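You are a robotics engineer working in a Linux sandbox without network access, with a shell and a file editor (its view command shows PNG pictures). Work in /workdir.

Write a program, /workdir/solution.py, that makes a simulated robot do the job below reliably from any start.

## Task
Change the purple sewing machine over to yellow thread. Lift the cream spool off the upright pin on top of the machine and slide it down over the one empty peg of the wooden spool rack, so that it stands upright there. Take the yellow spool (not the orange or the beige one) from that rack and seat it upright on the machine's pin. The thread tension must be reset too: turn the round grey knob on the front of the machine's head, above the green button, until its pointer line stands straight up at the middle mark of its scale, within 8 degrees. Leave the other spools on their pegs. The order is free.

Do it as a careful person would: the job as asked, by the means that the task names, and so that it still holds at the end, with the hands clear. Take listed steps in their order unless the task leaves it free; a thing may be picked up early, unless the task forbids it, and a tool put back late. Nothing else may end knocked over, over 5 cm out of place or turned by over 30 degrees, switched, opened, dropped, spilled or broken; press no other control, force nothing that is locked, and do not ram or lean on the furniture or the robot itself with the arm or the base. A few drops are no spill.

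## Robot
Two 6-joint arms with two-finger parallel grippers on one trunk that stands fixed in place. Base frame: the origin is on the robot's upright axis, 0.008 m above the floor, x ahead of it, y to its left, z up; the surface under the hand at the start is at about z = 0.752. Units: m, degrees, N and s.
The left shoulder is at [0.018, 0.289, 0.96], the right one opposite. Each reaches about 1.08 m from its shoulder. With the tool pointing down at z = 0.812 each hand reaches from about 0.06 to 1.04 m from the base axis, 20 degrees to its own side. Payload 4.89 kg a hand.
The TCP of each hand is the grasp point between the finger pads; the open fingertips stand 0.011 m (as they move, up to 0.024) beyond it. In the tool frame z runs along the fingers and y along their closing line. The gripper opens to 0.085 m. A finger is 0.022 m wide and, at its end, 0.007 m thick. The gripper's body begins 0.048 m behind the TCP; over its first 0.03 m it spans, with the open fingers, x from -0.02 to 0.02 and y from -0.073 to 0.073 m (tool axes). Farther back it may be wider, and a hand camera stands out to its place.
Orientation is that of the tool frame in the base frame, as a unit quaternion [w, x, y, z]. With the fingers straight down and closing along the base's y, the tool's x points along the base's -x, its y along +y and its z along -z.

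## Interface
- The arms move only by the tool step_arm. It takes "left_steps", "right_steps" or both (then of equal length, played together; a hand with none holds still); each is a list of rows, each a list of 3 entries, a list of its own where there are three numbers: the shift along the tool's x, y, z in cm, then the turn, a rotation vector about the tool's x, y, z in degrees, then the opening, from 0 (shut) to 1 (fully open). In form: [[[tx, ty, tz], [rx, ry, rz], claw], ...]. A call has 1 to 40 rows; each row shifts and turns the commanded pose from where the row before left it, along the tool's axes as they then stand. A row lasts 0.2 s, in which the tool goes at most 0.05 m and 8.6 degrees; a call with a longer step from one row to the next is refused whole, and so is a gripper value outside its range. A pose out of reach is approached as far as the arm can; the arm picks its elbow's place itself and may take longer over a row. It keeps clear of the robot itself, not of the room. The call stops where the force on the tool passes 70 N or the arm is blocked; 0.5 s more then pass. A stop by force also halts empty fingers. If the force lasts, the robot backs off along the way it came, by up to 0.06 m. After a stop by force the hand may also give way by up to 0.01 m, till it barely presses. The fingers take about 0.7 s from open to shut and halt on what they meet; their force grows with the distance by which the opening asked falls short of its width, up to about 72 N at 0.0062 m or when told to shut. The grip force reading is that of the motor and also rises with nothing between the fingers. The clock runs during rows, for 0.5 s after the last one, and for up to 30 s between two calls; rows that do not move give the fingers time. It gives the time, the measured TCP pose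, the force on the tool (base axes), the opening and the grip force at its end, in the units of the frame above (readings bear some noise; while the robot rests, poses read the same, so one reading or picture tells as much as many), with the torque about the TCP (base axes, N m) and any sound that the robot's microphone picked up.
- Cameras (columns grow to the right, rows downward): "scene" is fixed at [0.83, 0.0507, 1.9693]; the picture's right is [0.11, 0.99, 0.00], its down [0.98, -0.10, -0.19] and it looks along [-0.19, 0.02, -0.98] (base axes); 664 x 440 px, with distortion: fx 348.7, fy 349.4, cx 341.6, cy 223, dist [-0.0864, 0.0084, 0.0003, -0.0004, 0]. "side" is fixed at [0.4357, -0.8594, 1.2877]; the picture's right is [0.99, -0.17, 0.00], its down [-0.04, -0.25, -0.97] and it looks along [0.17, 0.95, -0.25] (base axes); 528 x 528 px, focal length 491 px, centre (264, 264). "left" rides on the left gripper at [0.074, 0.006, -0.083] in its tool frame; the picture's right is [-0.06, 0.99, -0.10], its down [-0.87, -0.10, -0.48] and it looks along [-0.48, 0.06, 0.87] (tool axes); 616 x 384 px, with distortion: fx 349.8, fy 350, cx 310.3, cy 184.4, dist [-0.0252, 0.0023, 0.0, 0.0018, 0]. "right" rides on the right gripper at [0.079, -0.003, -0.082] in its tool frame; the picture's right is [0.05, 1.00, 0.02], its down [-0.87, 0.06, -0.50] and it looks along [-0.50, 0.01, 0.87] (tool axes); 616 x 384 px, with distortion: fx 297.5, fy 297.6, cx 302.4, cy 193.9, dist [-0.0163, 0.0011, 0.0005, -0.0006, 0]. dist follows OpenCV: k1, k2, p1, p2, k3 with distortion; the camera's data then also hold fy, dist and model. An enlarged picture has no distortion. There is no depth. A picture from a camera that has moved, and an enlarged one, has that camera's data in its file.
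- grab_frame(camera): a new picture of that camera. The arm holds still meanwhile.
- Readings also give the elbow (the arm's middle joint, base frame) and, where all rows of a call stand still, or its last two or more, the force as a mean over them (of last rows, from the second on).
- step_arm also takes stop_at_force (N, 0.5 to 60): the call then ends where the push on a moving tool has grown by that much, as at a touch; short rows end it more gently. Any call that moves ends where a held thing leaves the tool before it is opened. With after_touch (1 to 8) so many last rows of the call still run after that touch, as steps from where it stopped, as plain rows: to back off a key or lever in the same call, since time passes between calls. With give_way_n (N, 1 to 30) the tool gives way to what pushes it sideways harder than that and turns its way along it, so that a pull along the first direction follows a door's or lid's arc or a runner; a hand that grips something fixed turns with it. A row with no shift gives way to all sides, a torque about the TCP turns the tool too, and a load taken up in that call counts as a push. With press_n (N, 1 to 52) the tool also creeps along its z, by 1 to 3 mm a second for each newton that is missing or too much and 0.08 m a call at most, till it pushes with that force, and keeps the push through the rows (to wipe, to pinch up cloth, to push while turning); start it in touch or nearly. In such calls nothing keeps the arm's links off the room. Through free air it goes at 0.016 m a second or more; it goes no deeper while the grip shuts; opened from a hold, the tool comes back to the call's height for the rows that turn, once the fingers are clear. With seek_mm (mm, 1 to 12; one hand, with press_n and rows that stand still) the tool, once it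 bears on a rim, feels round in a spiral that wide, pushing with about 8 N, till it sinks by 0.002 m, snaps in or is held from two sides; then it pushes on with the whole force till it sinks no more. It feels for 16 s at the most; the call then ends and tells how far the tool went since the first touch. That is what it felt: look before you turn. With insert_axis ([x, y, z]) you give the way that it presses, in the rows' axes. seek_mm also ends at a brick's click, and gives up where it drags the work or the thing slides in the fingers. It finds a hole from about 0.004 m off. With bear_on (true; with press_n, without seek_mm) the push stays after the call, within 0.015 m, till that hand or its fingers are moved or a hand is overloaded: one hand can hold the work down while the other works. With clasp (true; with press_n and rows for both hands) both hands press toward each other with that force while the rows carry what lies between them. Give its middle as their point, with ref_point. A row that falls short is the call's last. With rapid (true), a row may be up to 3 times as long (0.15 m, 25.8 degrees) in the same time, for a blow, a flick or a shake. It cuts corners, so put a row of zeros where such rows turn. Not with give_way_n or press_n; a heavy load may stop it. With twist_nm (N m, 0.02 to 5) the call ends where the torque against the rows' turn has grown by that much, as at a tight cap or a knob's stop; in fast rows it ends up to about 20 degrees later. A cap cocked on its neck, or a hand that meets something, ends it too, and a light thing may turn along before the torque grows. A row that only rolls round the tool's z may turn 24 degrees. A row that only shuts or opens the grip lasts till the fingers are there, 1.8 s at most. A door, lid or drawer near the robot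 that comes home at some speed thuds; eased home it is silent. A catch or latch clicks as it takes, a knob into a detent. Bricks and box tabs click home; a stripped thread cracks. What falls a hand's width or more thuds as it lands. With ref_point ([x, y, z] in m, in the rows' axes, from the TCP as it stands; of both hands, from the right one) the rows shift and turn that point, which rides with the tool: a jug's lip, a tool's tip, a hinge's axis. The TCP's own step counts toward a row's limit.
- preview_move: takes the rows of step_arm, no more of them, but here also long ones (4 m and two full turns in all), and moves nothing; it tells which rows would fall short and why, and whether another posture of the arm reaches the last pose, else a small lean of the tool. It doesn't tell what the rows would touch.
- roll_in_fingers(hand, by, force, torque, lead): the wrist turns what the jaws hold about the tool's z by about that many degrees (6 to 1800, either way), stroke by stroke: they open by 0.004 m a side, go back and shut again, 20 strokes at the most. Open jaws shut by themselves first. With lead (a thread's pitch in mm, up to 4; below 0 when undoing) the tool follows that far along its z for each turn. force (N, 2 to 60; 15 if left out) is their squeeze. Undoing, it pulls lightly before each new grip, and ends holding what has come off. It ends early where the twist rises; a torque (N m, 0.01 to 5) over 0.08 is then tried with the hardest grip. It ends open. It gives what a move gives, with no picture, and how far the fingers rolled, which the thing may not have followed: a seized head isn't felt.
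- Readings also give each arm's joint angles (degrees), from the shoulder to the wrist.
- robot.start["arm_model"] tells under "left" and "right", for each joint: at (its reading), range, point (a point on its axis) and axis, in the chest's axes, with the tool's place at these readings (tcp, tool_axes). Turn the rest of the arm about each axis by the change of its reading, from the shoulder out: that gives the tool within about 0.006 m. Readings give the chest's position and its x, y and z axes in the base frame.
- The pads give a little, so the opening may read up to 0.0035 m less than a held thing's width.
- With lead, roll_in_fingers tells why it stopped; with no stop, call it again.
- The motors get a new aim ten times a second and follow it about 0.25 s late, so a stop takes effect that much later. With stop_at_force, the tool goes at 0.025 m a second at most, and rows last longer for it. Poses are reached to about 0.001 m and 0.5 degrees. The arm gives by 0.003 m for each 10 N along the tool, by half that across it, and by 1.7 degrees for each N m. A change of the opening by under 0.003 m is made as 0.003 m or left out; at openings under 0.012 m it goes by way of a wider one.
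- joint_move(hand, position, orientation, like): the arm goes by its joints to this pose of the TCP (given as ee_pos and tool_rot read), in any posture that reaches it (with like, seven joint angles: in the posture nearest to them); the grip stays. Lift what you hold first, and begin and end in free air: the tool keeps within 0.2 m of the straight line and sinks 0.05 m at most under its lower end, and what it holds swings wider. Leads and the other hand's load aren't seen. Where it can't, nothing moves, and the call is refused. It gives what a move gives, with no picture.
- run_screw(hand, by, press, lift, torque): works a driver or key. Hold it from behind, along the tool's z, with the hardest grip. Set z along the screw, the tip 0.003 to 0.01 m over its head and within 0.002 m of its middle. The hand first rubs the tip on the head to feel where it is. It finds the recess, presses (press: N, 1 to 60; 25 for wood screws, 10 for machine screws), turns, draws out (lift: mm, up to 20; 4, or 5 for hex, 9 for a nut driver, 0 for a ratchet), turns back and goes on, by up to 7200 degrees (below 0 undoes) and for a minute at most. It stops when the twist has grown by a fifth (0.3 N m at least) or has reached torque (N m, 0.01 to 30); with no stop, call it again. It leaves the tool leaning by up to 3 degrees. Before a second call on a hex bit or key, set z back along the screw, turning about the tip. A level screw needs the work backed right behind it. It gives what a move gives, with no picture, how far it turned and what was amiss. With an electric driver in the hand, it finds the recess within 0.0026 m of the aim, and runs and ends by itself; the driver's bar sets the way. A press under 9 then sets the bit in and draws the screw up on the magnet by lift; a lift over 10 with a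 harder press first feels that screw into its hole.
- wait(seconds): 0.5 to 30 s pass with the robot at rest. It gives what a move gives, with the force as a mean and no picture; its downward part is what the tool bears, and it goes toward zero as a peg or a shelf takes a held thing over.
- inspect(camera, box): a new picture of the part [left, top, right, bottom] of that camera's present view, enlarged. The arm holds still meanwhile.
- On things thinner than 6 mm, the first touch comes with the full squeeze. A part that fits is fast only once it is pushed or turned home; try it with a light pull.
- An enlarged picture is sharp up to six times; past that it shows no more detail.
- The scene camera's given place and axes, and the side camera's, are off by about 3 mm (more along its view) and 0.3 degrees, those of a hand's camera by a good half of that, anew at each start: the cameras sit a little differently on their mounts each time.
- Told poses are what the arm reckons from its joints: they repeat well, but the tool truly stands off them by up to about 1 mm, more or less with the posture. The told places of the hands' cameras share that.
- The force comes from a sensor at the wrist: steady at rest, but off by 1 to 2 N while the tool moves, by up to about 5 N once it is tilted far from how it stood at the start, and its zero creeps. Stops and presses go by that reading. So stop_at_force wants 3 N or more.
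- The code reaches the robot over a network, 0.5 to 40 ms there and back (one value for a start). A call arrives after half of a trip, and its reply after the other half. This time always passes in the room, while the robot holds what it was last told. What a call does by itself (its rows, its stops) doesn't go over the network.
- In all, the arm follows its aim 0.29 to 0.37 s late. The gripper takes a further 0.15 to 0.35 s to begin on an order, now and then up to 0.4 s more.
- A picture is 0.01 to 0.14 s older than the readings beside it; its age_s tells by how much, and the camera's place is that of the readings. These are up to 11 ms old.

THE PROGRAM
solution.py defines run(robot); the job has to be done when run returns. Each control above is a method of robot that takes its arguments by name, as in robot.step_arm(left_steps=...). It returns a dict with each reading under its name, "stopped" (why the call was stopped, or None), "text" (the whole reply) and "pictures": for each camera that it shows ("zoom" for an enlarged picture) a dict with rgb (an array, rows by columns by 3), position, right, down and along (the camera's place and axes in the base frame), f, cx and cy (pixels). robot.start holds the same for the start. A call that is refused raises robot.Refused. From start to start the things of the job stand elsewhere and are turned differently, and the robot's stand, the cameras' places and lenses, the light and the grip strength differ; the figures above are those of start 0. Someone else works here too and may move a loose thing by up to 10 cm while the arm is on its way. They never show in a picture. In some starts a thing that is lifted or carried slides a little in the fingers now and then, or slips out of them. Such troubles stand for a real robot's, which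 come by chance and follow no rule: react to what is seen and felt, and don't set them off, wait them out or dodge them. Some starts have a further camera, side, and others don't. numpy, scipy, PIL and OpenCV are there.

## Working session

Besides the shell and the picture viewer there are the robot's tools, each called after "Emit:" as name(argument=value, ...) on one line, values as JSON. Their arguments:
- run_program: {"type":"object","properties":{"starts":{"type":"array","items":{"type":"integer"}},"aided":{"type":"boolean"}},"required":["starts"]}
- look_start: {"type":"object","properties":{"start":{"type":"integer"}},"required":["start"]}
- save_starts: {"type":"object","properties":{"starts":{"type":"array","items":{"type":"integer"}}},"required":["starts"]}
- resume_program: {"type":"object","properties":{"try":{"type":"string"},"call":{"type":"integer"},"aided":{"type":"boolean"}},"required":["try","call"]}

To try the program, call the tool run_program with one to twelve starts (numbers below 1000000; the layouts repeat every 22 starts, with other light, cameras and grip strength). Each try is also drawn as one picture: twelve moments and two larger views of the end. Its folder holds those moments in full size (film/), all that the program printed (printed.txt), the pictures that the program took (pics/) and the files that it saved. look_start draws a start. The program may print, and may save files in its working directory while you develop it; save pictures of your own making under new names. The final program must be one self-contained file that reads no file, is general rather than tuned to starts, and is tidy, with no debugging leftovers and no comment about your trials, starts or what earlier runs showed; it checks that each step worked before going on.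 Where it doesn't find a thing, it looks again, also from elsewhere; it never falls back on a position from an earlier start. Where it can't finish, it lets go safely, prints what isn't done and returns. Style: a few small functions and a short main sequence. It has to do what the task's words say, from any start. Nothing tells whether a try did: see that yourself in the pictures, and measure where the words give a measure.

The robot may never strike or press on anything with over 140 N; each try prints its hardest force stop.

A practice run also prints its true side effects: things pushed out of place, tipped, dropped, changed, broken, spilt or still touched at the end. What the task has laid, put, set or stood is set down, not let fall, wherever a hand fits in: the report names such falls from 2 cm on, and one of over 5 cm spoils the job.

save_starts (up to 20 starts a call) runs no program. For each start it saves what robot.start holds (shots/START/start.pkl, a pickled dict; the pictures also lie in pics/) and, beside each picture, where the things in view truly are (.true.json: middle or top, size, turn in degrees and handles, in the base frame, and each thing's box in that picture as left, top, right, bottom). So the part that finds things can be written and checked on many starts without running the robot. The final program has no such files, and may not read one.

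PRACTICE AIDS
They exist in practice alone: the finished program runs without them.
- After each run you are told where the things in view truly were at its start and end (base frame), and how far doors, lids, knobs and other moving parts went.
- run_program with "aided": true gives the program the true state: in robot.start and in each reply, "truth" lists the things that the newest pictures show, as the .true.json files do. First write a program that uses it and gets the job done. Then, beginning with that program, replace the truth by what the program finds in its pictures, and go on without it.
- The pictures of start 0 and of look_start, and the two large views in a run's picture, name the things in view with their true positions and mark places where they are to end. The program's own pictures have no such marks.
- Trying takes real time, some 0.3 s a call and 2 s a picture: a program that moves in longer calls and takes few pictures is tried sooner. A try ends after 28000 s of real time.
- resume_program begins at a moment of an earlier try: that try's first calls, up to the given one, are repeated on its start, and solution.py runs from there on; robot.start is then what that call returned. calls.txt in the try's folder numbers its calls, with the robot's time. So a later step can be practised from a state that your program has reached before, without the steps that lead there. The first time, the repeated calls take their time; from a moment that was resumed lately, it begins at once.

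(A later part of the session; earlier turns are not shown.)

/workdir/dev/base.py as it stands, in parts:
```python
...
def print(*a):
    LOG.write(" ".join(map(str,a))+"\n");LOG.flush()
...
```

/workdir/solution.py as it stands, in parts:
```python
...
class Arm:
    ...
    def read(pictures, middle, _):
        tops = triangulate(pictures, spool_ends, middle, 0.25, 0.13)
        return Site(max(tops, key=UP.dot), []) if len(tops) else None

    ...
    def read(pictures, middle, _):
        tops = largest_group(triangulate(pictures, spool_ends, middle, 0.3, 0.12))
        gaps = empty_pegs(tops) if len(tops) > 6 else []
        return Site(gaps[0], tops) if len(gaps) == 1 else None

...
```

View /workdir/runs/033_start15407/film.png

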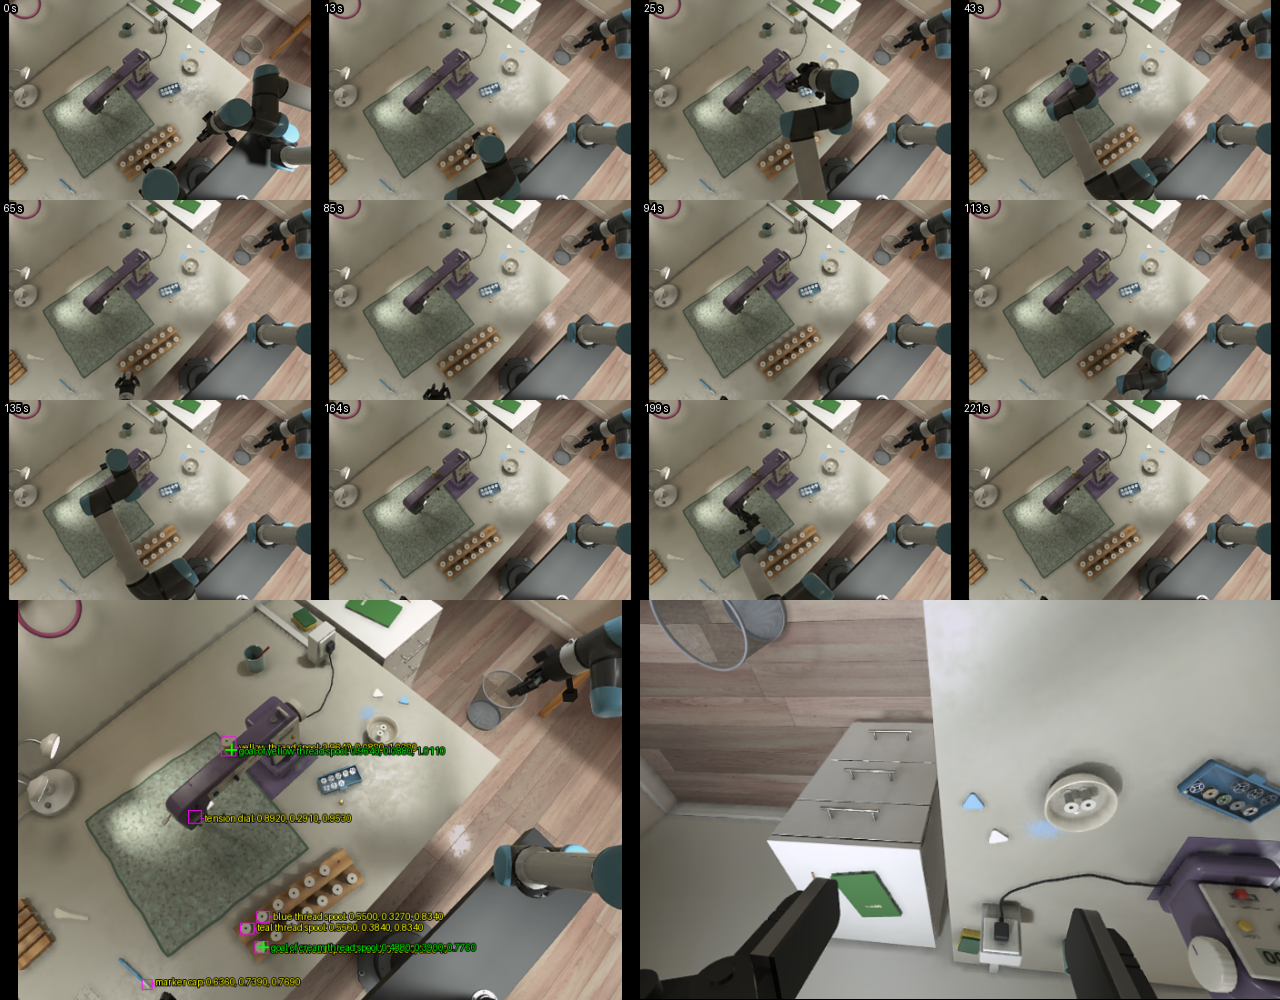

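Emit:
run_program(starts=[8811,8812,8813,8814,8815,8816,8817,8818,8819,8820,13221])

```text
start 8811: the program ran to its end; ended at 231 s after 253 calls; force stops 0; side effects: none; picture: runs/034_start8811/film.png
truly, at the start (base frame, m): cream thread spool middle [1.003, 0.155, 1.036], turned -85.0 degrees; free rack peg top [0.426, 0.303, 0.774], turned -86.0 degrees; yellow thread spool middle [0.518, -0.039, 0.832], turned -48.0 degrees; spool pin top [1.003, 0.155, 1.008], turned -85.0 degrees; tension dial middle [0.928, 0.356, 0.95], turned to -38.0 degrees (shut -40.0, open 40.0)
truly, at the end (base frame, m): cream thread spool middle [0.432, 0.301, 0.802], turned -3.0 degrees; yellow thread spool middle [1.002, 0.155, 1.036], turned 13.0 degrees; spool pin top [1.003, 0.155, 1.008], turned -85.0 degrees; tension dial middle [0.928, 0.356, 0.95], turned to -2.6 degrees (shut -40.0, open 40.0)
truly, parts that move: tension dial turns from -40 (shut) to 40 (open) degrees: -38 at the start, -38 to -2.6 on the way, -2.6 at the end; speed control slides from -32 (shut) to 32 (open) mm: 0 at the start, 0 to 0 on the way, 0 at the end; needle button slides from 0 (shut) to 3 (open) mm: -0 at the start, -0 to -0 on the way, -0 at the end; winder spindle turns from 0 (shut) to 360 (open) degrees: 0 at the start, 0 to 0 on the way, 0 at the end; bobbin winder lever turns from 0 (shut) to 35 (open) degrees: 0 at the start, 0 to 0 on the way, 0 at the end; thread take-up slides from -2 (shut) to 36 (open) mm: -0 at the start, -0 to -0 on the way, -0 at the end; reset button slides from 0 (shut) to 3 (open) mm: -0 at the start, -0 to -0 on the way, -0 at the end; hand wheel turns from 0 (shut) to 360 (open) degrees: 0 at the start, 0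 to 0 on the way, 0 at the end

start 8812: the program ran to its end; ended at 214 s after 225 calls; force stops 0; side effects: none; picture: runs/034_start8812/film.png
truly, at the start (base frame, m): cream thread spool middle [0.838, -0.078, 1.029], turned -95.0 degrees; free rack peg top [0.367, 0.109, 0.767], turned -96.0 degrees; yellow thread spool middle [0.398, -0.244, 0.825], turned -70.0 degrees; spool pin top [0.838, -0.078, 1.001], turned -95.0 degrees; tension dial middle [0.801, 0.133, 0.943], turned to -38.0 degrees (shut -40.0, open 40.0); bobbin winder lever middle [0.8, -0.269, 1.011], turned to 0.0 degrees (shut 0.0, open 35.0); winder spindle middle [0.807, -0.236, 1.002], turned to 0.0 degrees (shut 0.0, open 360.0); hand wheel middle [0.802, -0.332, 0.945], turned to 0.0 degrees (shut 0.0, open 360.0); orange thread spool middle [0.405, -0.186, 0.825], turned -12.0 degrees; needle light button middle [0.763, -0.273, 0.895], slid to -0.0 (shut 0.0, open 0.003); reset button middle [0.769, -0.213, 0.895], slid to -0.0 (shut 0.0, open 0.003); red thread spool middle [0.411, -0.129, 0.825], turned -49.0 degrees
truly, at the end (base frame, m): cream thread spool middle [0.366, 0.11, 0.795], turned -86.0 degrees; free rack peg top [0.367, 0.109, 0.767], turned -96.0 degrees; yellow thread spool middle [0.838, -0.078, 1.029], turned -135.0 degrees; spool pin top [0.838, -0.078, 1.001], turned -95.0 degrees; tension dial middle [0.801, 0.133, 0.943], turned to -3.3 degrees (shut -40.0, open 40.0); spent reel middle [0.493, -0.568, 0.778], turned -151.0 degrees; scrap bowl middle [0.502, -0.559, 0.782], turned -151.0 degrees; spent reel middle [0.513, -0.553, 0.778], turned -151.0 degrees; marker cap middle [0.622, 0.618, 0.76], turned -87.0 degrees
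truly, parts that move: tension dial turns from -40 (shut) to 40 (open) degrees: -38 at the start, -38 to -3.3 on the way, -3.3 at the end; bobbin winder lever turns from 0 (shut) to 35 (open) degrees: 0 at the start, 0 to 0 on the way, 0 at the end; winder spindle turns from 0 (shut) to 360 (open) degrees: 0 at the start, 0 to 0 on the way, 0 at the end; hand wheel turns from 0 (shut) to 360 (open) degrees: 0 at the start, 0 to 0 on the way, 0 at the end; needle light button slides from 0 (shut) to 3 (open) mm: -0 at the start, -0 to -0 on the way, -0 at the end; reset button slides from 0 (shut) to 3 (open) mm: -0 at the start, -0 to -0 on the way, -0 at the end; speed control slides from -32 (shut) to 32 (open) mm: 0 at the start, 0 to 0 on the way, 0 at the end; needle button slides from 0 (shut) to 3 (open) mm: -0 at the start, -0 to -0 on the way, -0 at the end

start 8813: the program ran to its end; ended at 223 s after 208 calls; force stops 0; side effects: none; picture: runs/034_start8813/film.png
truly, at the start (base frame, m): cream thread spool middle [0.96, 0.032, 1.036], turned -89.0 degrees; free rack peg top [0.488, 0.157, 0.775], turned -92.0 degrees; yellow thread spool middle [0.544, -0.194, 0.832], turned 102.0 degrees; spool pin top [0.96, 0.032, 1.009], turned -89.0 degrees; tension dial middle [0.899, 0.238, 0.951], turned to -38.0 degrees (shut -40.0, open 40.0); orange thread spool middle [0.546, -0.136, 0.832], turned -8.0 degrees; red thread spool middle [0.548, -0.078, 0.832], turned -45.0 degrees; teal thread spool middle [0.556, 0.154, 0.832], turned 167.0 degrees; blue thread spool middle [0.554, 0.096, 0.832], turned -156.0 degrees; pink thread spool middle [0.55, -0.02, 0.832], turned -82.0 degrees; brown thread spool middle [0.478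, -0.133, 0.802], turned 93.0 degrees; beige thread spool middle [0.48, -0.075, 0.802], turned 56.0 degrees; green thread spool middle [0.476, -0.191, 0.802], turned 130.0 degrees; purple thread spool middle [0.552, 0.038, 0.832], turned -119.0 degrees; white thread spool middle [0.486, 0.099, 0.802], turned -55.0 degrees; black thread spool middle [0.482, -0.017, 0.802], turned 19.0 degrees
truly, at the end (base frame, m): cream thread spool middle [0.489, 0.157, 0.802], turned -85.0 degrees; free rack peg top [0.489, 0.157, 0.775], turned -92.0 degrees; yellow thread spool middle [0.961, 0.032, 1.036], turned 97.0 degrees; spool pin top [0.96, 0.032, 1.009], turned -89.0 degrees; tension dial middle [0.899, 0.238, 0.951], turned to -0.7 degrees (shut -40.0, open 40.0); spent reel middle [0.705, -0.547, 0.787], turned -145.0 degrees; scrap bowl middle [0.713, -0.537, 0.788], turned -145.0 degrees; marker cap middle [0.666, 0.699, 0.767], turned -81.0 degrees; spent reel middle [0.724, -0.529, 0.787], turned -145.0 degrees
truly, parts that move: tension dial turns from -40 (shut) to 40 (open) degrees: -38 at the start, -38 to -0.7 on the way, -0.7 at the end; speed control slides from -32 (shut) to 32 (open) mm: 0 at the start, 0 to 0 on the way, 0 at the end; winder spindle turns from 0 (shut) to 360 (open) degrees: 0 at the start, 0 to 0 on the way, 0 at the end; needle button slides from 0 (shut) to 3 (open) mm: -0 at the start, -0 to -0 on the way, -0 at the end; bobbin winder lever turns from 0 (shut) to 35 (open) degrees: 0 at the start, 0 to 0 on the way, 0 at the end; thread take-up slides from -2 (shut) to 36 (open) mm: -0 at the start, -0 to -0 on the way, -0 at the end; hand wheel turns from 0 (shut) to 360 (open) degrees: 0 at the start, 0 to 0 on the way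, 0 at the end; needle light button slides from 0 (shut) to 3 (open) mm: -0 at the start, -0 to -0 on the way, -0 at the end

start 8814: the program ran to its end; ended at 212 s after 194 calls; force stops 0; side effects: none; picture: runs/034_start8814/film.png
truly, at the start (base frame, m): cream thread spool middle [0.867, 0.043, 1.038], turned -84.0 degrees; free rack peg top [0.373, 0.012, 0.776], turned -80.0 degrees; yellow thread spool middle [0.498, -0.32, 0.834], turned 174.0 degrees; spool pin top [0.867, 0.043, 1.01], turned -84.0 degrees; tension dial middle [0.79, 0.244, 0.952], turned to -38.0 degrees (shut -40.0, open 40.0); red thread spool middle [0.479, -0.205, 0.834], turned -33.0 degrees; orange thread spool middle [0.489, -0.263, 0.834], turned 4.0 degrees
truly, at the end (base frame, m): cream thread spool middle [0.374, 0.012, 0.804], turned -72.0 degrees; free rack peg top [0.373, 0.012, 0.776], turned -80.0 degrees; yellow thread spool middle [0.866, 0.043, 1.038], turned -174.0 degrees; spool pin top [0.867, 0.043, 1.01], turned -84.0 degrees; tension dial middle [0.79, 0.244, 0.952], turned to -1.2 degrees (shut -40.0, open 40.0); spent reel middle [0.634, -0.53, 0.787], turned -124.0 degrees; marker cap middle [0.523, 0.686, 0.769], turned -76.0 degrees; scrap bowl middle [0.638, -0.518, 0.788], turned -124.0 degrees; spent reel middle [0.645, -0.507, 0.787], turned -124.0 degrees; fabric marker middle [0.576, 0.7, 0.769], turned -76.0 degrees
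truly, parts that move: tension dial turns from -40 (shut) to 40 (open) degrees: -38 at the start, -38 to -1.2 on the way, -1.2 at the end; speed control slides from -32 (shut) to 32 (open) mm: 0 at the start, 0 to 0 on the way, 0 at the end; needle button slides from 0 (shut) to 3 (open) mm: -0 at the start, -0 to -0 on the way, -0 at the end; winder spindle turns from 0 (shut) to 360 (open) degrees: 0 at the start, 0 to 0 on the way, 0 at the end; bobbin winder lever turns from 0 (shut) to 35 (open) degrees: 0 at the start, 0 to 0 on the way, 0 at the end; thread take-up slides from -2 (shut) to 36 (open) mm: -0 at the start, -0 to -0 on the way, -0 at the end; reset button slides from 0 (shut) to 3 (open) mm: -0 at the start, -0 to -0 on the way, -0 at the end; hand wheel turns from 0 (shut) to 360 (open) degrees: 0 at the start, 0 to 0 on the way, 0 at the end

start 8815: the program ran to its end; ended at 228 s after 230 calls; force stops 0; side effects: none; picture: runs/034_start8815/film.png
truly, at the start (base frame, m): cream thread spool middle [0.918, -0.002, 1.042], turned -91.0 degrees; free rack peg top [0.365, 0.194, 0.78], turned -91.0 degrees; yellow thread spool middle [0.429, -0.155, 0.838], turned -72.0 degrees; spool pin top [0.918, -0.002, 1.014], turned -91.0 degrees; tension dial middle [0.865, 0.206, 0.956], turned to -38.0 degrees (shut -40.0, open 40.0); orange thread spool middle [0.43, -0.097, 0.838], turned -7.0 degrees; red thread spool middle [0.43, -0.039, 0.838], turned -44.0 degrees; pink thread spool middle [0.431, 0.019, 0.838], turned -81.0 degrees
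truly, at the end (base frame, m): cream thread spool middle [0.366, 0.193, 0.808], turned -60.0 degrees; free rack peg top [0.365, 0.193, 0.78], turned -91.0 degrees; yellow thread spool middle [0.918, -0.002, 1.042], turned -58.0 degrees; spool pin top [0.918, -0.002, 1.014], turned -91.0 degrees; tension dial middle [0.865, 0.206, 0.956], turned to -0.4 degrees (shut -40.0, open 40.0); spent reel middle [0.615, -0.454, 0.79], turned -43.0 degrees; scrap bowl middle [0.602, -0.448, 0.792], turned -43.0 degrees; spent reel middle [0.591, -0.438, 0.79], turned -43.0 degrees; marker cap middle [0.651, 0.677, 0.773], turned -83.0 degrees
truly, parts that move: tension dial turns from -40 (shut) to 40 (open) degrees: -38 at the start, -38 to -0.4 on the way, -0.4 at the end; speed control slides from -32 (shut) to 32 (open) mm: 0 at the start, 0 to 0 on the way, 0 at the end; needle button slides from 0 (shut) to 3 (open) mm: -0 at the start, -0 to -0 on the way, -0 at the end; winder spindle turns from 0 (shut) to 360 (open) degrees: 0 at the start, 0 to 0 on the way, 0 at the end; bobbin winder lever turns from 0 (shut) to 35 (open) degrees: 0 at the start, 0 to 0 on the way, 0 at the end; thread take-up slides from -2 (shut) to 36 (open) mm: -0 at the start, -0 to -0 on the way, -0 at the end; reset button slides from 0 (shut) to 3 (open) mm: -0 at the start, -0 to -0 on the way, -0 at the end; hand wheel turns from 0 (shut) to 360 (open) degrees: 0 at the start, 0 to 0 on the way, 0 at the end

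start 8816: the program ran to its end; ended at 237 s after 235 calls; force stops 0; side effects: none; picture: runs/034_start8816/film.png
truly, at the start (base frame, m): cream thread spool middle [0.852, 0.044, 1.024], turned -89.0 degrees; free rack peg top [0.374, 0.034, 0.762], turned -91.0 degrees; yellow thread spool middle [0.435, -0.315, 0.82], turned 150.0 degrees; spool pin top [0.852, 0.044, 0.996], turned -89.0 degrees; tension dial middle [0.793, 0.25, 0.938], turned to -38.0 degrees (shut -40.0, open 40.0); teal thread spool middle [0.442, 0.033, 0.82], turned 168.0 degrees; blue thread spool middle [0.441, -0.025, 0.82], turned -155.0 degrees; needle button middle [0.798, 0.16, 0.95], slid to -0.0 (shut 0.0, open 0.003); speed control middle [0.793, 0.083, 0.95], slid to 0.0 (shut -0.032, open 0.032); red thread spool middle [0.437, -0.199, 0.82], turned -44.0 degrees; orange thread spool middle [0.436, -0.257, 0.82], turned -7.0 degrees; pink thread spool middle [0.439, -0.141, 0.82], turned -81.0 degrees; thread take-up middle [0.794, 0.226, 0.931], slid to -0.0 (shut -0.002, open 0.036)
truly, at the end (base frame, m): cream thread spool middle [0.374, 0.034, 0.79], turned -84.0 degrees; free rack peg top [0.374, 0.034, 0.762], turned -91.0 degrees; yellow thread spool middle [0.852, 0.043, 1.024], turned -114.0 degrees; spool pin top [0.852, 0.044, 0.996], turned -89.0 degrees; tension dial middle [0.793, 0.25, 0.938], turned to 0.7 degrees (shut -40.0, open 40.0); spent reel middle [0.638, -0.476, 0.773], turned -64.0 degrees; scrap bowl middle [0.628, -0.466, 0.776], turned -64.0 degrees; marker cap middle [0.565, 0.714, 0.755], turned -81.0 degrees; spent reel middle [0.622, -0.453, 0.773], turned -64.0 degrees
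truly, parts that move: tension dial turns from -40 (shut) to 40 (open) degrees: -38 at the start, -38 to 0.7 on the way, 0.7 at the end; needle button slides from 0 (shut) to 3 (open) mm: -0 at the start, -0 to -0 on the way, -0 at the end; speed control slides from -32 (shut) to 32 (open) mm: 0 at the start, 0 to 0 on the way, 0 at the end; thread take-up slides from -2 (shut) to 36 (open) mm: -0 at the start, -0 to -0 on the way, -0 at the end; winder spindle turns from 0 (shut) to 360 (open) degrees: 0 at the start, 0 to 0 on the way, 0 at the end; bobbin winder lever turns from 0 (shut) to 35 (open) degrees: 0 at the start, 0 to 0 on the way, 0 at the end; hand wheel turns from 0 (shut) to 360 (open) degrees: 0 at the start, 0 to 0 on the way, 0 at the end; reset button slides from 0 (shut) to 3 (open) mm: -0 at the start, -0 to -0 on the way, -0 at the end

start 8817: the program ran to its end; ended at 220 s after 231 calls; force stops 0; side effects: none; picture: runs/034_start8817/film.png
truly, at the start (base frame, m): cream thread spool middle [0.971, -0.132, 1.04], turned -91.0 degrees; free rack peg top [0.521, 0.008, 0.779], turned -104.0 degrees; yellow thread spool middle [0.504, -0.346, 0.836], turned -10.0 degrees; spool pin top [0.971, -0.132, 1.013], turned -91.0 degrees; tension dial middle [0.917, 0.076, 0.955], turned to -38.0 degrees (shut -40.0, open 40.0)
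truly, at the end (base frame, m): cream thread spool middle [0.521, 0.006, 0.806], turned -125.0 degrees; free rack peg top [0.521, 0.006, 0.779], turned -104.0 degrees; yellow thread spool middle [0.971, -0.133, 1.04], turned 2.0 degrees; spool pin top [0.971, -0.132, 1.013], turned -91.0 degrees; tension dial middle [0.917, 0.076, 0.955], turned to -0.1 degrees (shut -40.0, open 40.0); scrap bowl middle [0.742, -0.61, 0.793], turned -108.0 degrees; spent reel middle [0.742, -0.623, 0.79], turned -108.0 degrees
truly, parts that move: tension dial turns from -40 (shut) to 40 (open) degrees: -38 at the start, -38 to -0.1 on the way, -0.1 at the end; speed control slides from -32 (shut) to 32 (open) mm: 0 at the start, 0 to 0 on the way, 0 at the end; needle button slides from 0 (shut) to 3 (open) mm: -0 at the start, -0 to -0 on the way, -0 at the end; thread take-up slides from -2 (shut) to 36 (open) mm: -0 at the start, -0 to -0 on the way, -0 at the end; winder spindle turns from 0 (shut) to 360 (open) degrees: 0 at the start, 0 to 0 on the way, 0 at the end; bobbin winder lever turns from 0 (shut) to 35 (open) degrees: 0 at the start, 0 to 0 on the way, 0 at the end; start-stop button slides from 0 (shut) to 3 (open) mm: -0 at the start, -0 to -0 on the way, -0 at the end; reset button slides from 0 (shut) to 3 (open) mm: -0 at the start, -0 to -0 on the way, -0 at the end

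start 8818: the program ran to its end; ended at 215 s after 205 calls; force stops 0; side effects: none; picture: runs/034_start8818/film.png
truly, at the start (base frame, m): cream thread spool middle [0.984, -0.033, 1.024], turned -87.0 degrees; free rack peg top [0.514, -0.022, 0.763], turned -96.0 degrees; yellow thread spool middle [0.546, -0.375, 0.82], turned 79.0 degrees; spool pin top [0.984, -0.033, 0.997], turned -87.0 degrees; tension dial middle [0.918, 0.172, 0.939], turned to -38.0 degrees (shut -40.0, open 40.0)
truly, at the end (base frame, m): cream thread spool middle [0.513, -0.022, 0.79], turned -119.0 degrees; free rack peg top [0.513, -0.022, 0.763], turned -96.0 degrees; yellow thread spool middle [0.984, -0.033, 1.024], turned 103.0 degrees; spool pin top [0.984, -0.033, 0.997], turned -87.0 degrees; tension dial middle [0.918, 0.172, 0.939], turned to -1.6 degrees (shut -40.0, open 40.0)
truly, parts that move: tension dial turns from -40 (shut) to 40 (open) degrees: -38 at the start, -38 to -1.6 on the way, -1.6 at the end; speed control slides from -32 (shut) to 32 (open) mm: 0 at the start, 0 to 0 on the way, 0 at the end; needle button slides from 0 (shut) to 3 (open) mm: -0 at the start, -0 to -0 on the way, -0 at the end; winder spindle turns from 0 (shut) to 360 (open) degrees: 0 at the start, 0 to 0 on the way, 0 at the end; bobbin winder lever turns from 0 (shut) to 35 (open) degrees: 0 at the start, 0 to 0 on the way, 0 at the end; thread take-up slides from -2 (shut) to 36 (open) mm: -0 at the start, -0 to -0 on the way, -0 at the end; reset button slides from 0 (shut) to 3 (open) mm: -0 at the start, -0 to -0 on the way, -0 at the end; hand wheel turns from 0 (shut) to 360 (open) degrees: 0 at the start, 0 to 0 on the way, 0 at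 the end

start 8819: the program ran to its end; ended at 215 s after 193 calls; force stops 0; side effects: none; picture: runs/034_start8819/film.png
truly, at the start (base frame, m): cream thread spool middle [0.966, -0.001, 1.029], turned -89.0 degrees; free rack peg top [0.433, 0.009, 0.768], turned -78.0 degrees; yellow thread spool middle [0.572, -0.317, 0.825], turned 29.0 degrees; spool pin top [0.966, -0.001, 1.002], turned -89.0 degrees; tension dial middle [0.904, 0.205, 0.944], turned to -38.0 degrees (shut -40.0, open 40.0)
truly, at the end (base frame, m): cream thread spool middle [0.433, 0.008, 0.795], turned -69.0 degrees; free rack peg top [0.433, 0.009, 0.768], turned -78.0 degrees; yellow thread spool middle [0.965, -0.001, 1.029], turned 37.0 degrees; spool pin top [0.966, -0.001, 1.002], turned -89.0 degrees; tension dial middle [0.904, 0.205, 0.944], turned to -0.6 degrees (shut -40.0, open 40.0); marker cap middle [0.67, 0.666, 0.76], turned -81.0 degrees
truly, parts that move: tension dial turns from -40 (shut) to 40 (open) degrees: -38 at the start, -38 to -0.6 on the way, -0.6 at the end; speed control slides from -32 (shut) to 32 (open) mm: 0 at the start, 0 to 0 on the way, 0 at the end; needle button slides from 0 (shut) to 3 (open) mm: -0 at the start, -0 to -0 on the way, -0 at the end; winder spindle turns from 0 (shut) to 360 (open) degrees: 0 at the start, 0 to 0 on the way, 0 at the end; bobbin winder lever turns from 0 (shut) to 35 (open) degrees: 0 at the start, 0 to 0 on the way, 0 at the end; thread take-up slides from -2 (shut) to 36 (open) mm: -0 at the start, -0 to -0 on the way, -0 at the end; reset button slides from 0 (shut) to 3 (open) mm: -0 at the start, -0 to -0 on the way, -0 at the end; needle light button slides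 from 0 (shut) to 3 (open) mm: -0 at the start, -0 to -0 on the way, -0 at the end

start 8820: the program ran to its end; ended at 223 s after 249 calls; force stops 0; side effects: none; picture: runs/034_start8820/film.png
truly, at the start (base frame, m): cream thread spool middle [0.988, -0.044, 1.034], turned -91.0 degrees; free rack peg top [0.451, 0.153, 0.772], turned -94.0 degrees; yellow thread spool middle [0.494, -0.199, 0.83], turned -65.0 degrees; spool pin top [0.988, -0.044, 1.006], turned -91.0 degrees; tension dial middle [0.936, 0.164, 0.948], turned to -38.0 degrees (shut -40.0, open 40.0); orange thread spool middle [0.498, -0.141, 0.83], turned -10.0 degrees; red thread spool middle [0.502, -0.083, 0.83], turned -47.0 degrees; pink thread spool middle [0.506, -0.025, 0.83], turned -84.0 degrees; green thread spool middle [0.426, -0.194, 0.8], turned 128.0 degrees; brown thread spool middle [0.43, -0.136, 0.8], turned 91.0 degrees; beige thread spool middle [0.434, -0.078, 0.8], turned 54.0 degrees
truly, at the end (base frame, m): cream thread spool middle [0.451, 0.154, 0.8], turned -162.0 degrees; free rack peg top [0.451, 0.154, 0.772], turned -94.0 degrees; yellow thread spool middle [0.989, -0.044, 1.034], turned -53.0 degrees; spool pin top [0.988, -0.044, 1.006], turned -91.0 degrees; tension dial middle [0.936, 0.164, 0.948], turned to -1.7 degrees (shut -40.0, open 40.0); spent reel middle [0.687, -0.608, 0.783], turned -133.0 degrees; scrap bowl middle [0.694, -0.595, 0.788], turned -133.0 degrees; spent reel middle [0.704, -0.585, 0.783], turned -133.0 degrees
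truly, parts that move: tension dial turns from -40 (shut) to 40 (open) degrees: -38 at the start, -38 to -1.7 on the way, -1.7 at the end; speed control slides from -32 (shut) to 32 (open) mm: 0 at the start, 0 to 0 on the way, 0 at the end; needle button slides from 0 (shut) to 3 (open) mm: -0 at the start, -0 to -0 on the way, -0 at the end; winder spindle turns from 0 (shut) to 360 (open) degrees: 0 at the start, 0 to 0 on the way, 0 at the end; bobbin winder lever turns from 0 (shut) to 35 (open) degrees: 0 at the start, 0 to 0 on the way, 0 at the end; thread take-up slides from -2 (shut) to 36 (open) mm: -0 at the start, -0 to -0 on the way, -0 at the end; hand wheel turns from 0 (shut) to 360 (open) degrees: 0 at the start, 0 to 0 on the way, 0 at the end; reset button slides from 0 (shut) to 3 (open) mm: -0 at the start, -0 to -0 on the way, -0 at the end

start 13221: the program ran to its end; ended at 218 s after 236 calls; force stops 0; side effects: none; picture: runs/034_start13221/film.png
truly, at the start (base frame, m): cream thread spool middle [0.896, 0.128, 1.039], turned -85.0 degrees; free rack peg top [0.336, 0.266, 0.778], turned -78.0 degrees; yellow thread spool middle [0.473, -0.061, 0.835], turned -163.0 degrees; spool pin top [0.896, 0.128, 1.012], turned -85.0 degrees; tension dial middle [0.819, 0.329, 0.954], turned to -38.0 degrees (shut -40.0, open 40.0); orange thread spool middle [0.461, -0.004, 0.835], turned 6.0 degrees; green thread spool middle [0.407, -0.074, 0.805], turned 144.0 degrees; red thread spool middle [0.45, 0.053, 0.835], turned -31.0 degrees; brown thread spool middle [0.395, -0.018, 0.805], turned 107.0 degrees; pink thread spool middle [0.438, 0.11, 0.835], turned -68.0 degrees; teal thread spool middle [0.403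, 0.28, 0.835], turned -179.0 degrees
truly, at the end (base frame, m): cream thread spool middle [0.337, 0.266, 0.805], turned 161.0 degrees; free rack peg top [0.336, 0.266, 0.778], turned -78.0 degrees; yellow thread spool middle [0.896, 0.128, 1.039], turned -112.0 degrees; spool pin top [0.896, 0.128, 1.012], turned -85.0 degrees; tension dial middle [0.819, 0.329, 0.954], turned to -1.6 degrees (shut -40.0, open 40.0); marker cap middle [0.552, 0.771, 0.77], turned -77.0 degrees
truly, parts that move: tension dial turns from -40 (shut) to 40 (open) degrees: -38 at the start, -38 to -1.6 on the way, -1.6 at the end; speed control slides from -32 (shut) to 32 (open) mm: 0 at the start, 0 to 0 on the way, 0 at the end; needle button slides from 0 (shut) to 3 (open) mm: -0 at the start, -0 to -0 on the way, -0 at the end; winder spindle turns from 0 (shut) to 360 (open) degrees: 0 at the start, 0 to 0 on the way, 0 at the end; bobbin winder lever turns from 0 (shut) to 35 (open) degrees: 0 at the start, 0 to 0 on the way, 0 at the end; thread take-up slides from -2 (shut) to 36 (open) mm: -0 at the start, -0 to -0 on the way, -0 at the end; hand wheel turns from 0 (shut) to 360 (open) degrees: 0 at the start, 0 to 0 on the way, 0 at the end; needle light button slides from 0 (shut) to 3 (open) mm: -0 at the start, -0 to -0 on the way, -0 at the end
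```

```bash
cd /workdir && cat runs/034_*/printed.txt | head; cmp solution.py final_033.py && echo same; ls runs/034_start8811/pics | grep png | tr '\n' ' '; python - <<'E'
import ast,re,glob,cv2,numpy as np
s=open('solution.py').read(); t=ast.parse(s)
names=[n.name for n in ast.walk(t) if isinstance(n,(ast.FunctionDef,ast.ClassDef))]+[x.id for n in t.body if isinstance(n,ast.Assign) for tt in n.targets for x in ast.walk(tt) if isinstance(x,ast.Name)]+[a.asname or a.name for n in t.body if isinstance(n,(ast.Import,ast.ImportFrom)) for a in n.names]
print('\nunused',[n for n in names if len(re.findall(r'\b'+n+r'\b',s))<2])
print('longest',sorted(((n.end_lineno-n.lineno+1,n.name) for n in ast.walk(t) if isinstance(n,ast.FunctionDef)),reverse=True)[:4])
fs=sorted(glob.glob('runs/034_start8811/pics/*.png'))
pick=[fs[i] for i in (19,22,25,len(fs)-13,len(fs)-5,len(fs)-2)]
ims=[cv2.resize(cv2.imread(f),(616,384)) for f in pick]; print(pick)
cv2.imwrite('/tmp/b.png',np.vstack([np.hstack(ims[:3]),np.hstack(ims[3:])]))
E
grep -n '#' solution.py; sed -n '/^def edge/,/^# Moving an arm/p' solution.py
```

```text
same
000_left.png 000_right.png 000_scene.png 000_side.png 001_left.png 002_right.png 008_scene.png 011_left.png 014_left.png 016_left.png 020_scene.png 023_left.png 026_left.png 028_left.png 090_left.png 093_left.png 095_left.png 113_left.png 115_left.png 117_left.png 119_left.png 138_left.png 140_left.png 142_left.png 147_scene.png 150_left.png 152_left.png 155_left.png 202_left.png 204_left.png 206_left.png 216_left.png 219_left.png 221_left.png 223_left.png 232_left.png 235_left.png 237_left.png 240_scene.png 243_left.png 245_left.png 247_left.png 253_left.png 255_left.png 257_left.png 269_left.png 271_left.png 273_left.png 
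unused ['run']
longest [(23, 'move_spool'), (23, 'fit_knob'), (19, 'slide_on'), (19, 'reset_tension')]
['runs/034_start8811/pics/117_left.png', 'runs/034_start8811/pics/140_left.png', 'runs/034_start8811/pics/150_left.png', 'runs/034_start8811/pics/232_left.png', 'runs/034_start8811/pics/255_left.png', 'runs/034_start8811/pics/271_left.png']
17:# Middles of the wide areas in which the cameras search.
21:# Usual sizes of the things, from which the fits to the pictures set out.
24:# The hand: its opening, the corners of a finger and of the camera in tool axes, and an arm posture for level work.
33:# A site is a peg or the pin, given by the top of a spool on it and by the tops of the spools around it.
42:# Geometry
69:# Finding things in pictures
214:# Fitting shapes to pictures
312:# Moving an arm
420:# Surveying the workplace
495:# Moving a spool
691:# Setting the knob
def edge(picture, points, across):
    """How clearly an edge runs along each row of points, from 0 to 1."""
    step = 0.0025 * across * norm(points - picture.eye, axis=-1, keepdims=True)
    change = np.nan_to_num(picture.colours(points + step) - picture.colours(points - step))
    change = norm(ndimage.uniform_filter1d(change, 5, axis=-2), axis=-1)
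    return np.mean(change / (change + 0.3), axis=-1)


def sides(picture, middle, axis, radius, length):
    """How clearly each side of a cylinder shows."""
    across = unit(np.cross(axis, picture.eye - middle))
    line = middle + axis * length * np.linspace(-0.5, 0.5, 40)[:, None]
    return [edge(picture, line + r * across, across) for r in (-radius, radius)]


def rim(picture, middle, axis, radius):
    """How clearly the near half of a circle shows."""
    across = unit(np.cross(axis, picture.eye - middle))
    angles = np.linspace(-1.2, 1.2, 25)[:, None]
    return edge(picture, middle + radius * (np.sin(angles) * across + np.cos(angles) * np.cross(across, axis)), axis)


def best_fit(score, spans):
    """The values within plus or minus spans that score highest, and their score."""
    found = differential_evolution(lambda x: -score(x.T[:, None]), [(-s, s) for s in spans], strategy="rand1bin",
                                   popsize=40, maxiter=150, tol=0.001, polish=False, updating="deferred",
                                   vectorized=True)
    return found.x, -found.fun


def fit_peg(pictures, foot):
    """Where the bare peg near foot stands, and how clearly it shows; a place far from foot counts less."""
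    def score(x):
        middle = foot + 0.022 * UP + x @ np.eye(2, 3)
        edges = [side for picture in pictures for side in sides(picture, middle, UP, PEG_RADIUS, 0.03)]
        return np.prod(edges, axis=0) ** (1 / len(edges)) / (1 + np.sum((x / 0.015) ** 2, axis=(1, 2)))

    x, clarity = best_fit(score, (0.015, 0.015))
    return foot + x @ np.eye(2, 3), clarity


def fit_size(pictures, top):
    """Size of the upright spool below top as a share of the usual size, leaving out what pictures cannot resolve."""
    sizes = np.linspace(0.85, 1.15, 100)
    radii, middle = SPOOL_RADIUS * sizes[:, None, None], top - SPOOL_LENGTH / 2 * UP
    ends = [edge(picture, top + radii * CIRCLE, CIRCLE) for picture in pictures]
    threads = [side for picture in pictures for side in sides(picture, middle, UP, 0.945 * radii, 0.7 * SPOOL_LENGTH)]
    size = sizes[np.argmax(np.mean(ends, axis=0) + np.mean(threads, axis=0))]
    return float(np.clip(1, size - 0.016, size + 0.018))


def fit_spool(picture, middle, axis, hinge, size):
    """Lower end and axis of a spool that may have slid from middle and tipped about hinge, and how clearly it shows."""
    ahead, radius = np.cross(hinge, axis), size * SPOOL_RADIUS

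    def pose(x):
        length = size * SPOOL_LENGTH * (1 + x[..., 4:])
        return middle + x[..., :3] @ [ahead, hinge, axis], unit(axis + x[..., 3:4] * ahead), length

    def score(x):
        centre, up, length = pose(x)
        rims = [rim(picture, centre + height * length * up, up, width * radius)
                for height, width in ((0.495, 1), (0.455, 1), (-0.455, 0.87), (-0.455, 1), (-0.495, 1))]
        thread = sides(picture, centre, up, 0.945 * radius, 0.8 * length)
        return 0.7 * np.mean(rims, axis=0) + 0.3 * np.mean(thread, axis=0) - abs(x[:, 0, 3:]) @ [0.08, 0.3]

    x, clarity = best_fit(score, (0.014, 0.008, 0.014, 0.4, 0.08))
    centre, up, length = pose(x)
    return centre - length / 2 * up, up, clarity


def fit_knob(pictures, face, azimuth, span):
    """Middle of the grey knob's face, its pointer's clockwise angle from straight up, and the pointer's contrast."""
    axes = np.array([level(azimuth - 90), UP, level(azimuth)])
    ring = CIRCLE @ axes

    def colour(points):
        return np.mean([np.nan_to_num(picture.colours(points)) for picture in pictures], axis=(0, -2))

    def pointer(x):
        angle = x[..., 3]
        line = face + (x[..., :3] + level(90 - angle) * KNOB_RADIUS * np.linspace(0.3, 0.83, 20)[:, None]) @ axes
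        across = 0.0019 * level(-angle) @ axes
        return np.array([colour(line + side * across) - colour(line + 0.2 * side * across) for side in (-1, 1)])

    def score(x):
        centre = face + x[..., :3] @ axes
        disc = colour(centre + 0.7 * KNOB_RADIUS * ring) - colour(centre + 1.2 * KNOB_RADIUS * ring)
        outline = np.mean([edge(picture, centre + KNOB_RADIUS * ring, ring) for picture in pictures], axis=0)
        return greenness(disc) + 2 * greenness(pointer(x)).min(axis=0) + outline / 2

    x = best_fit(score, (span, span, span, 180))[0]
    line = x + best_fit(lambda change: pointer(x + change)[..., 1].mean(axis=0), (0.002, 0.002, 0.004, 10))[0]
    return face + x[:3] @ axes, line[3], greenness(pointer(line)).min()


# Moving an arm
```

View /tmp/b.png

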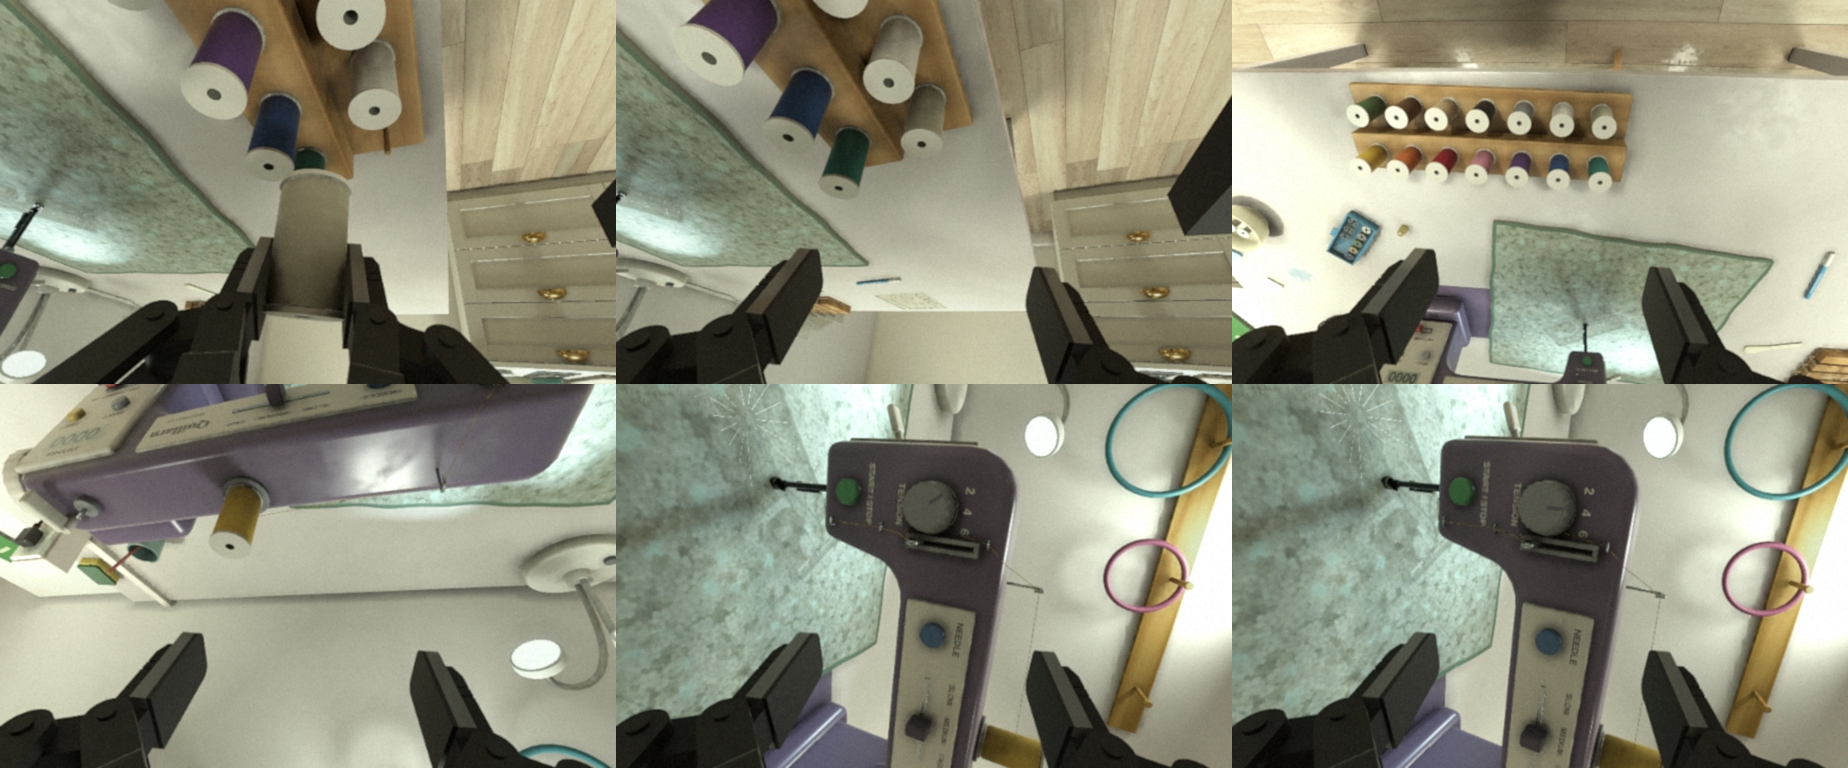

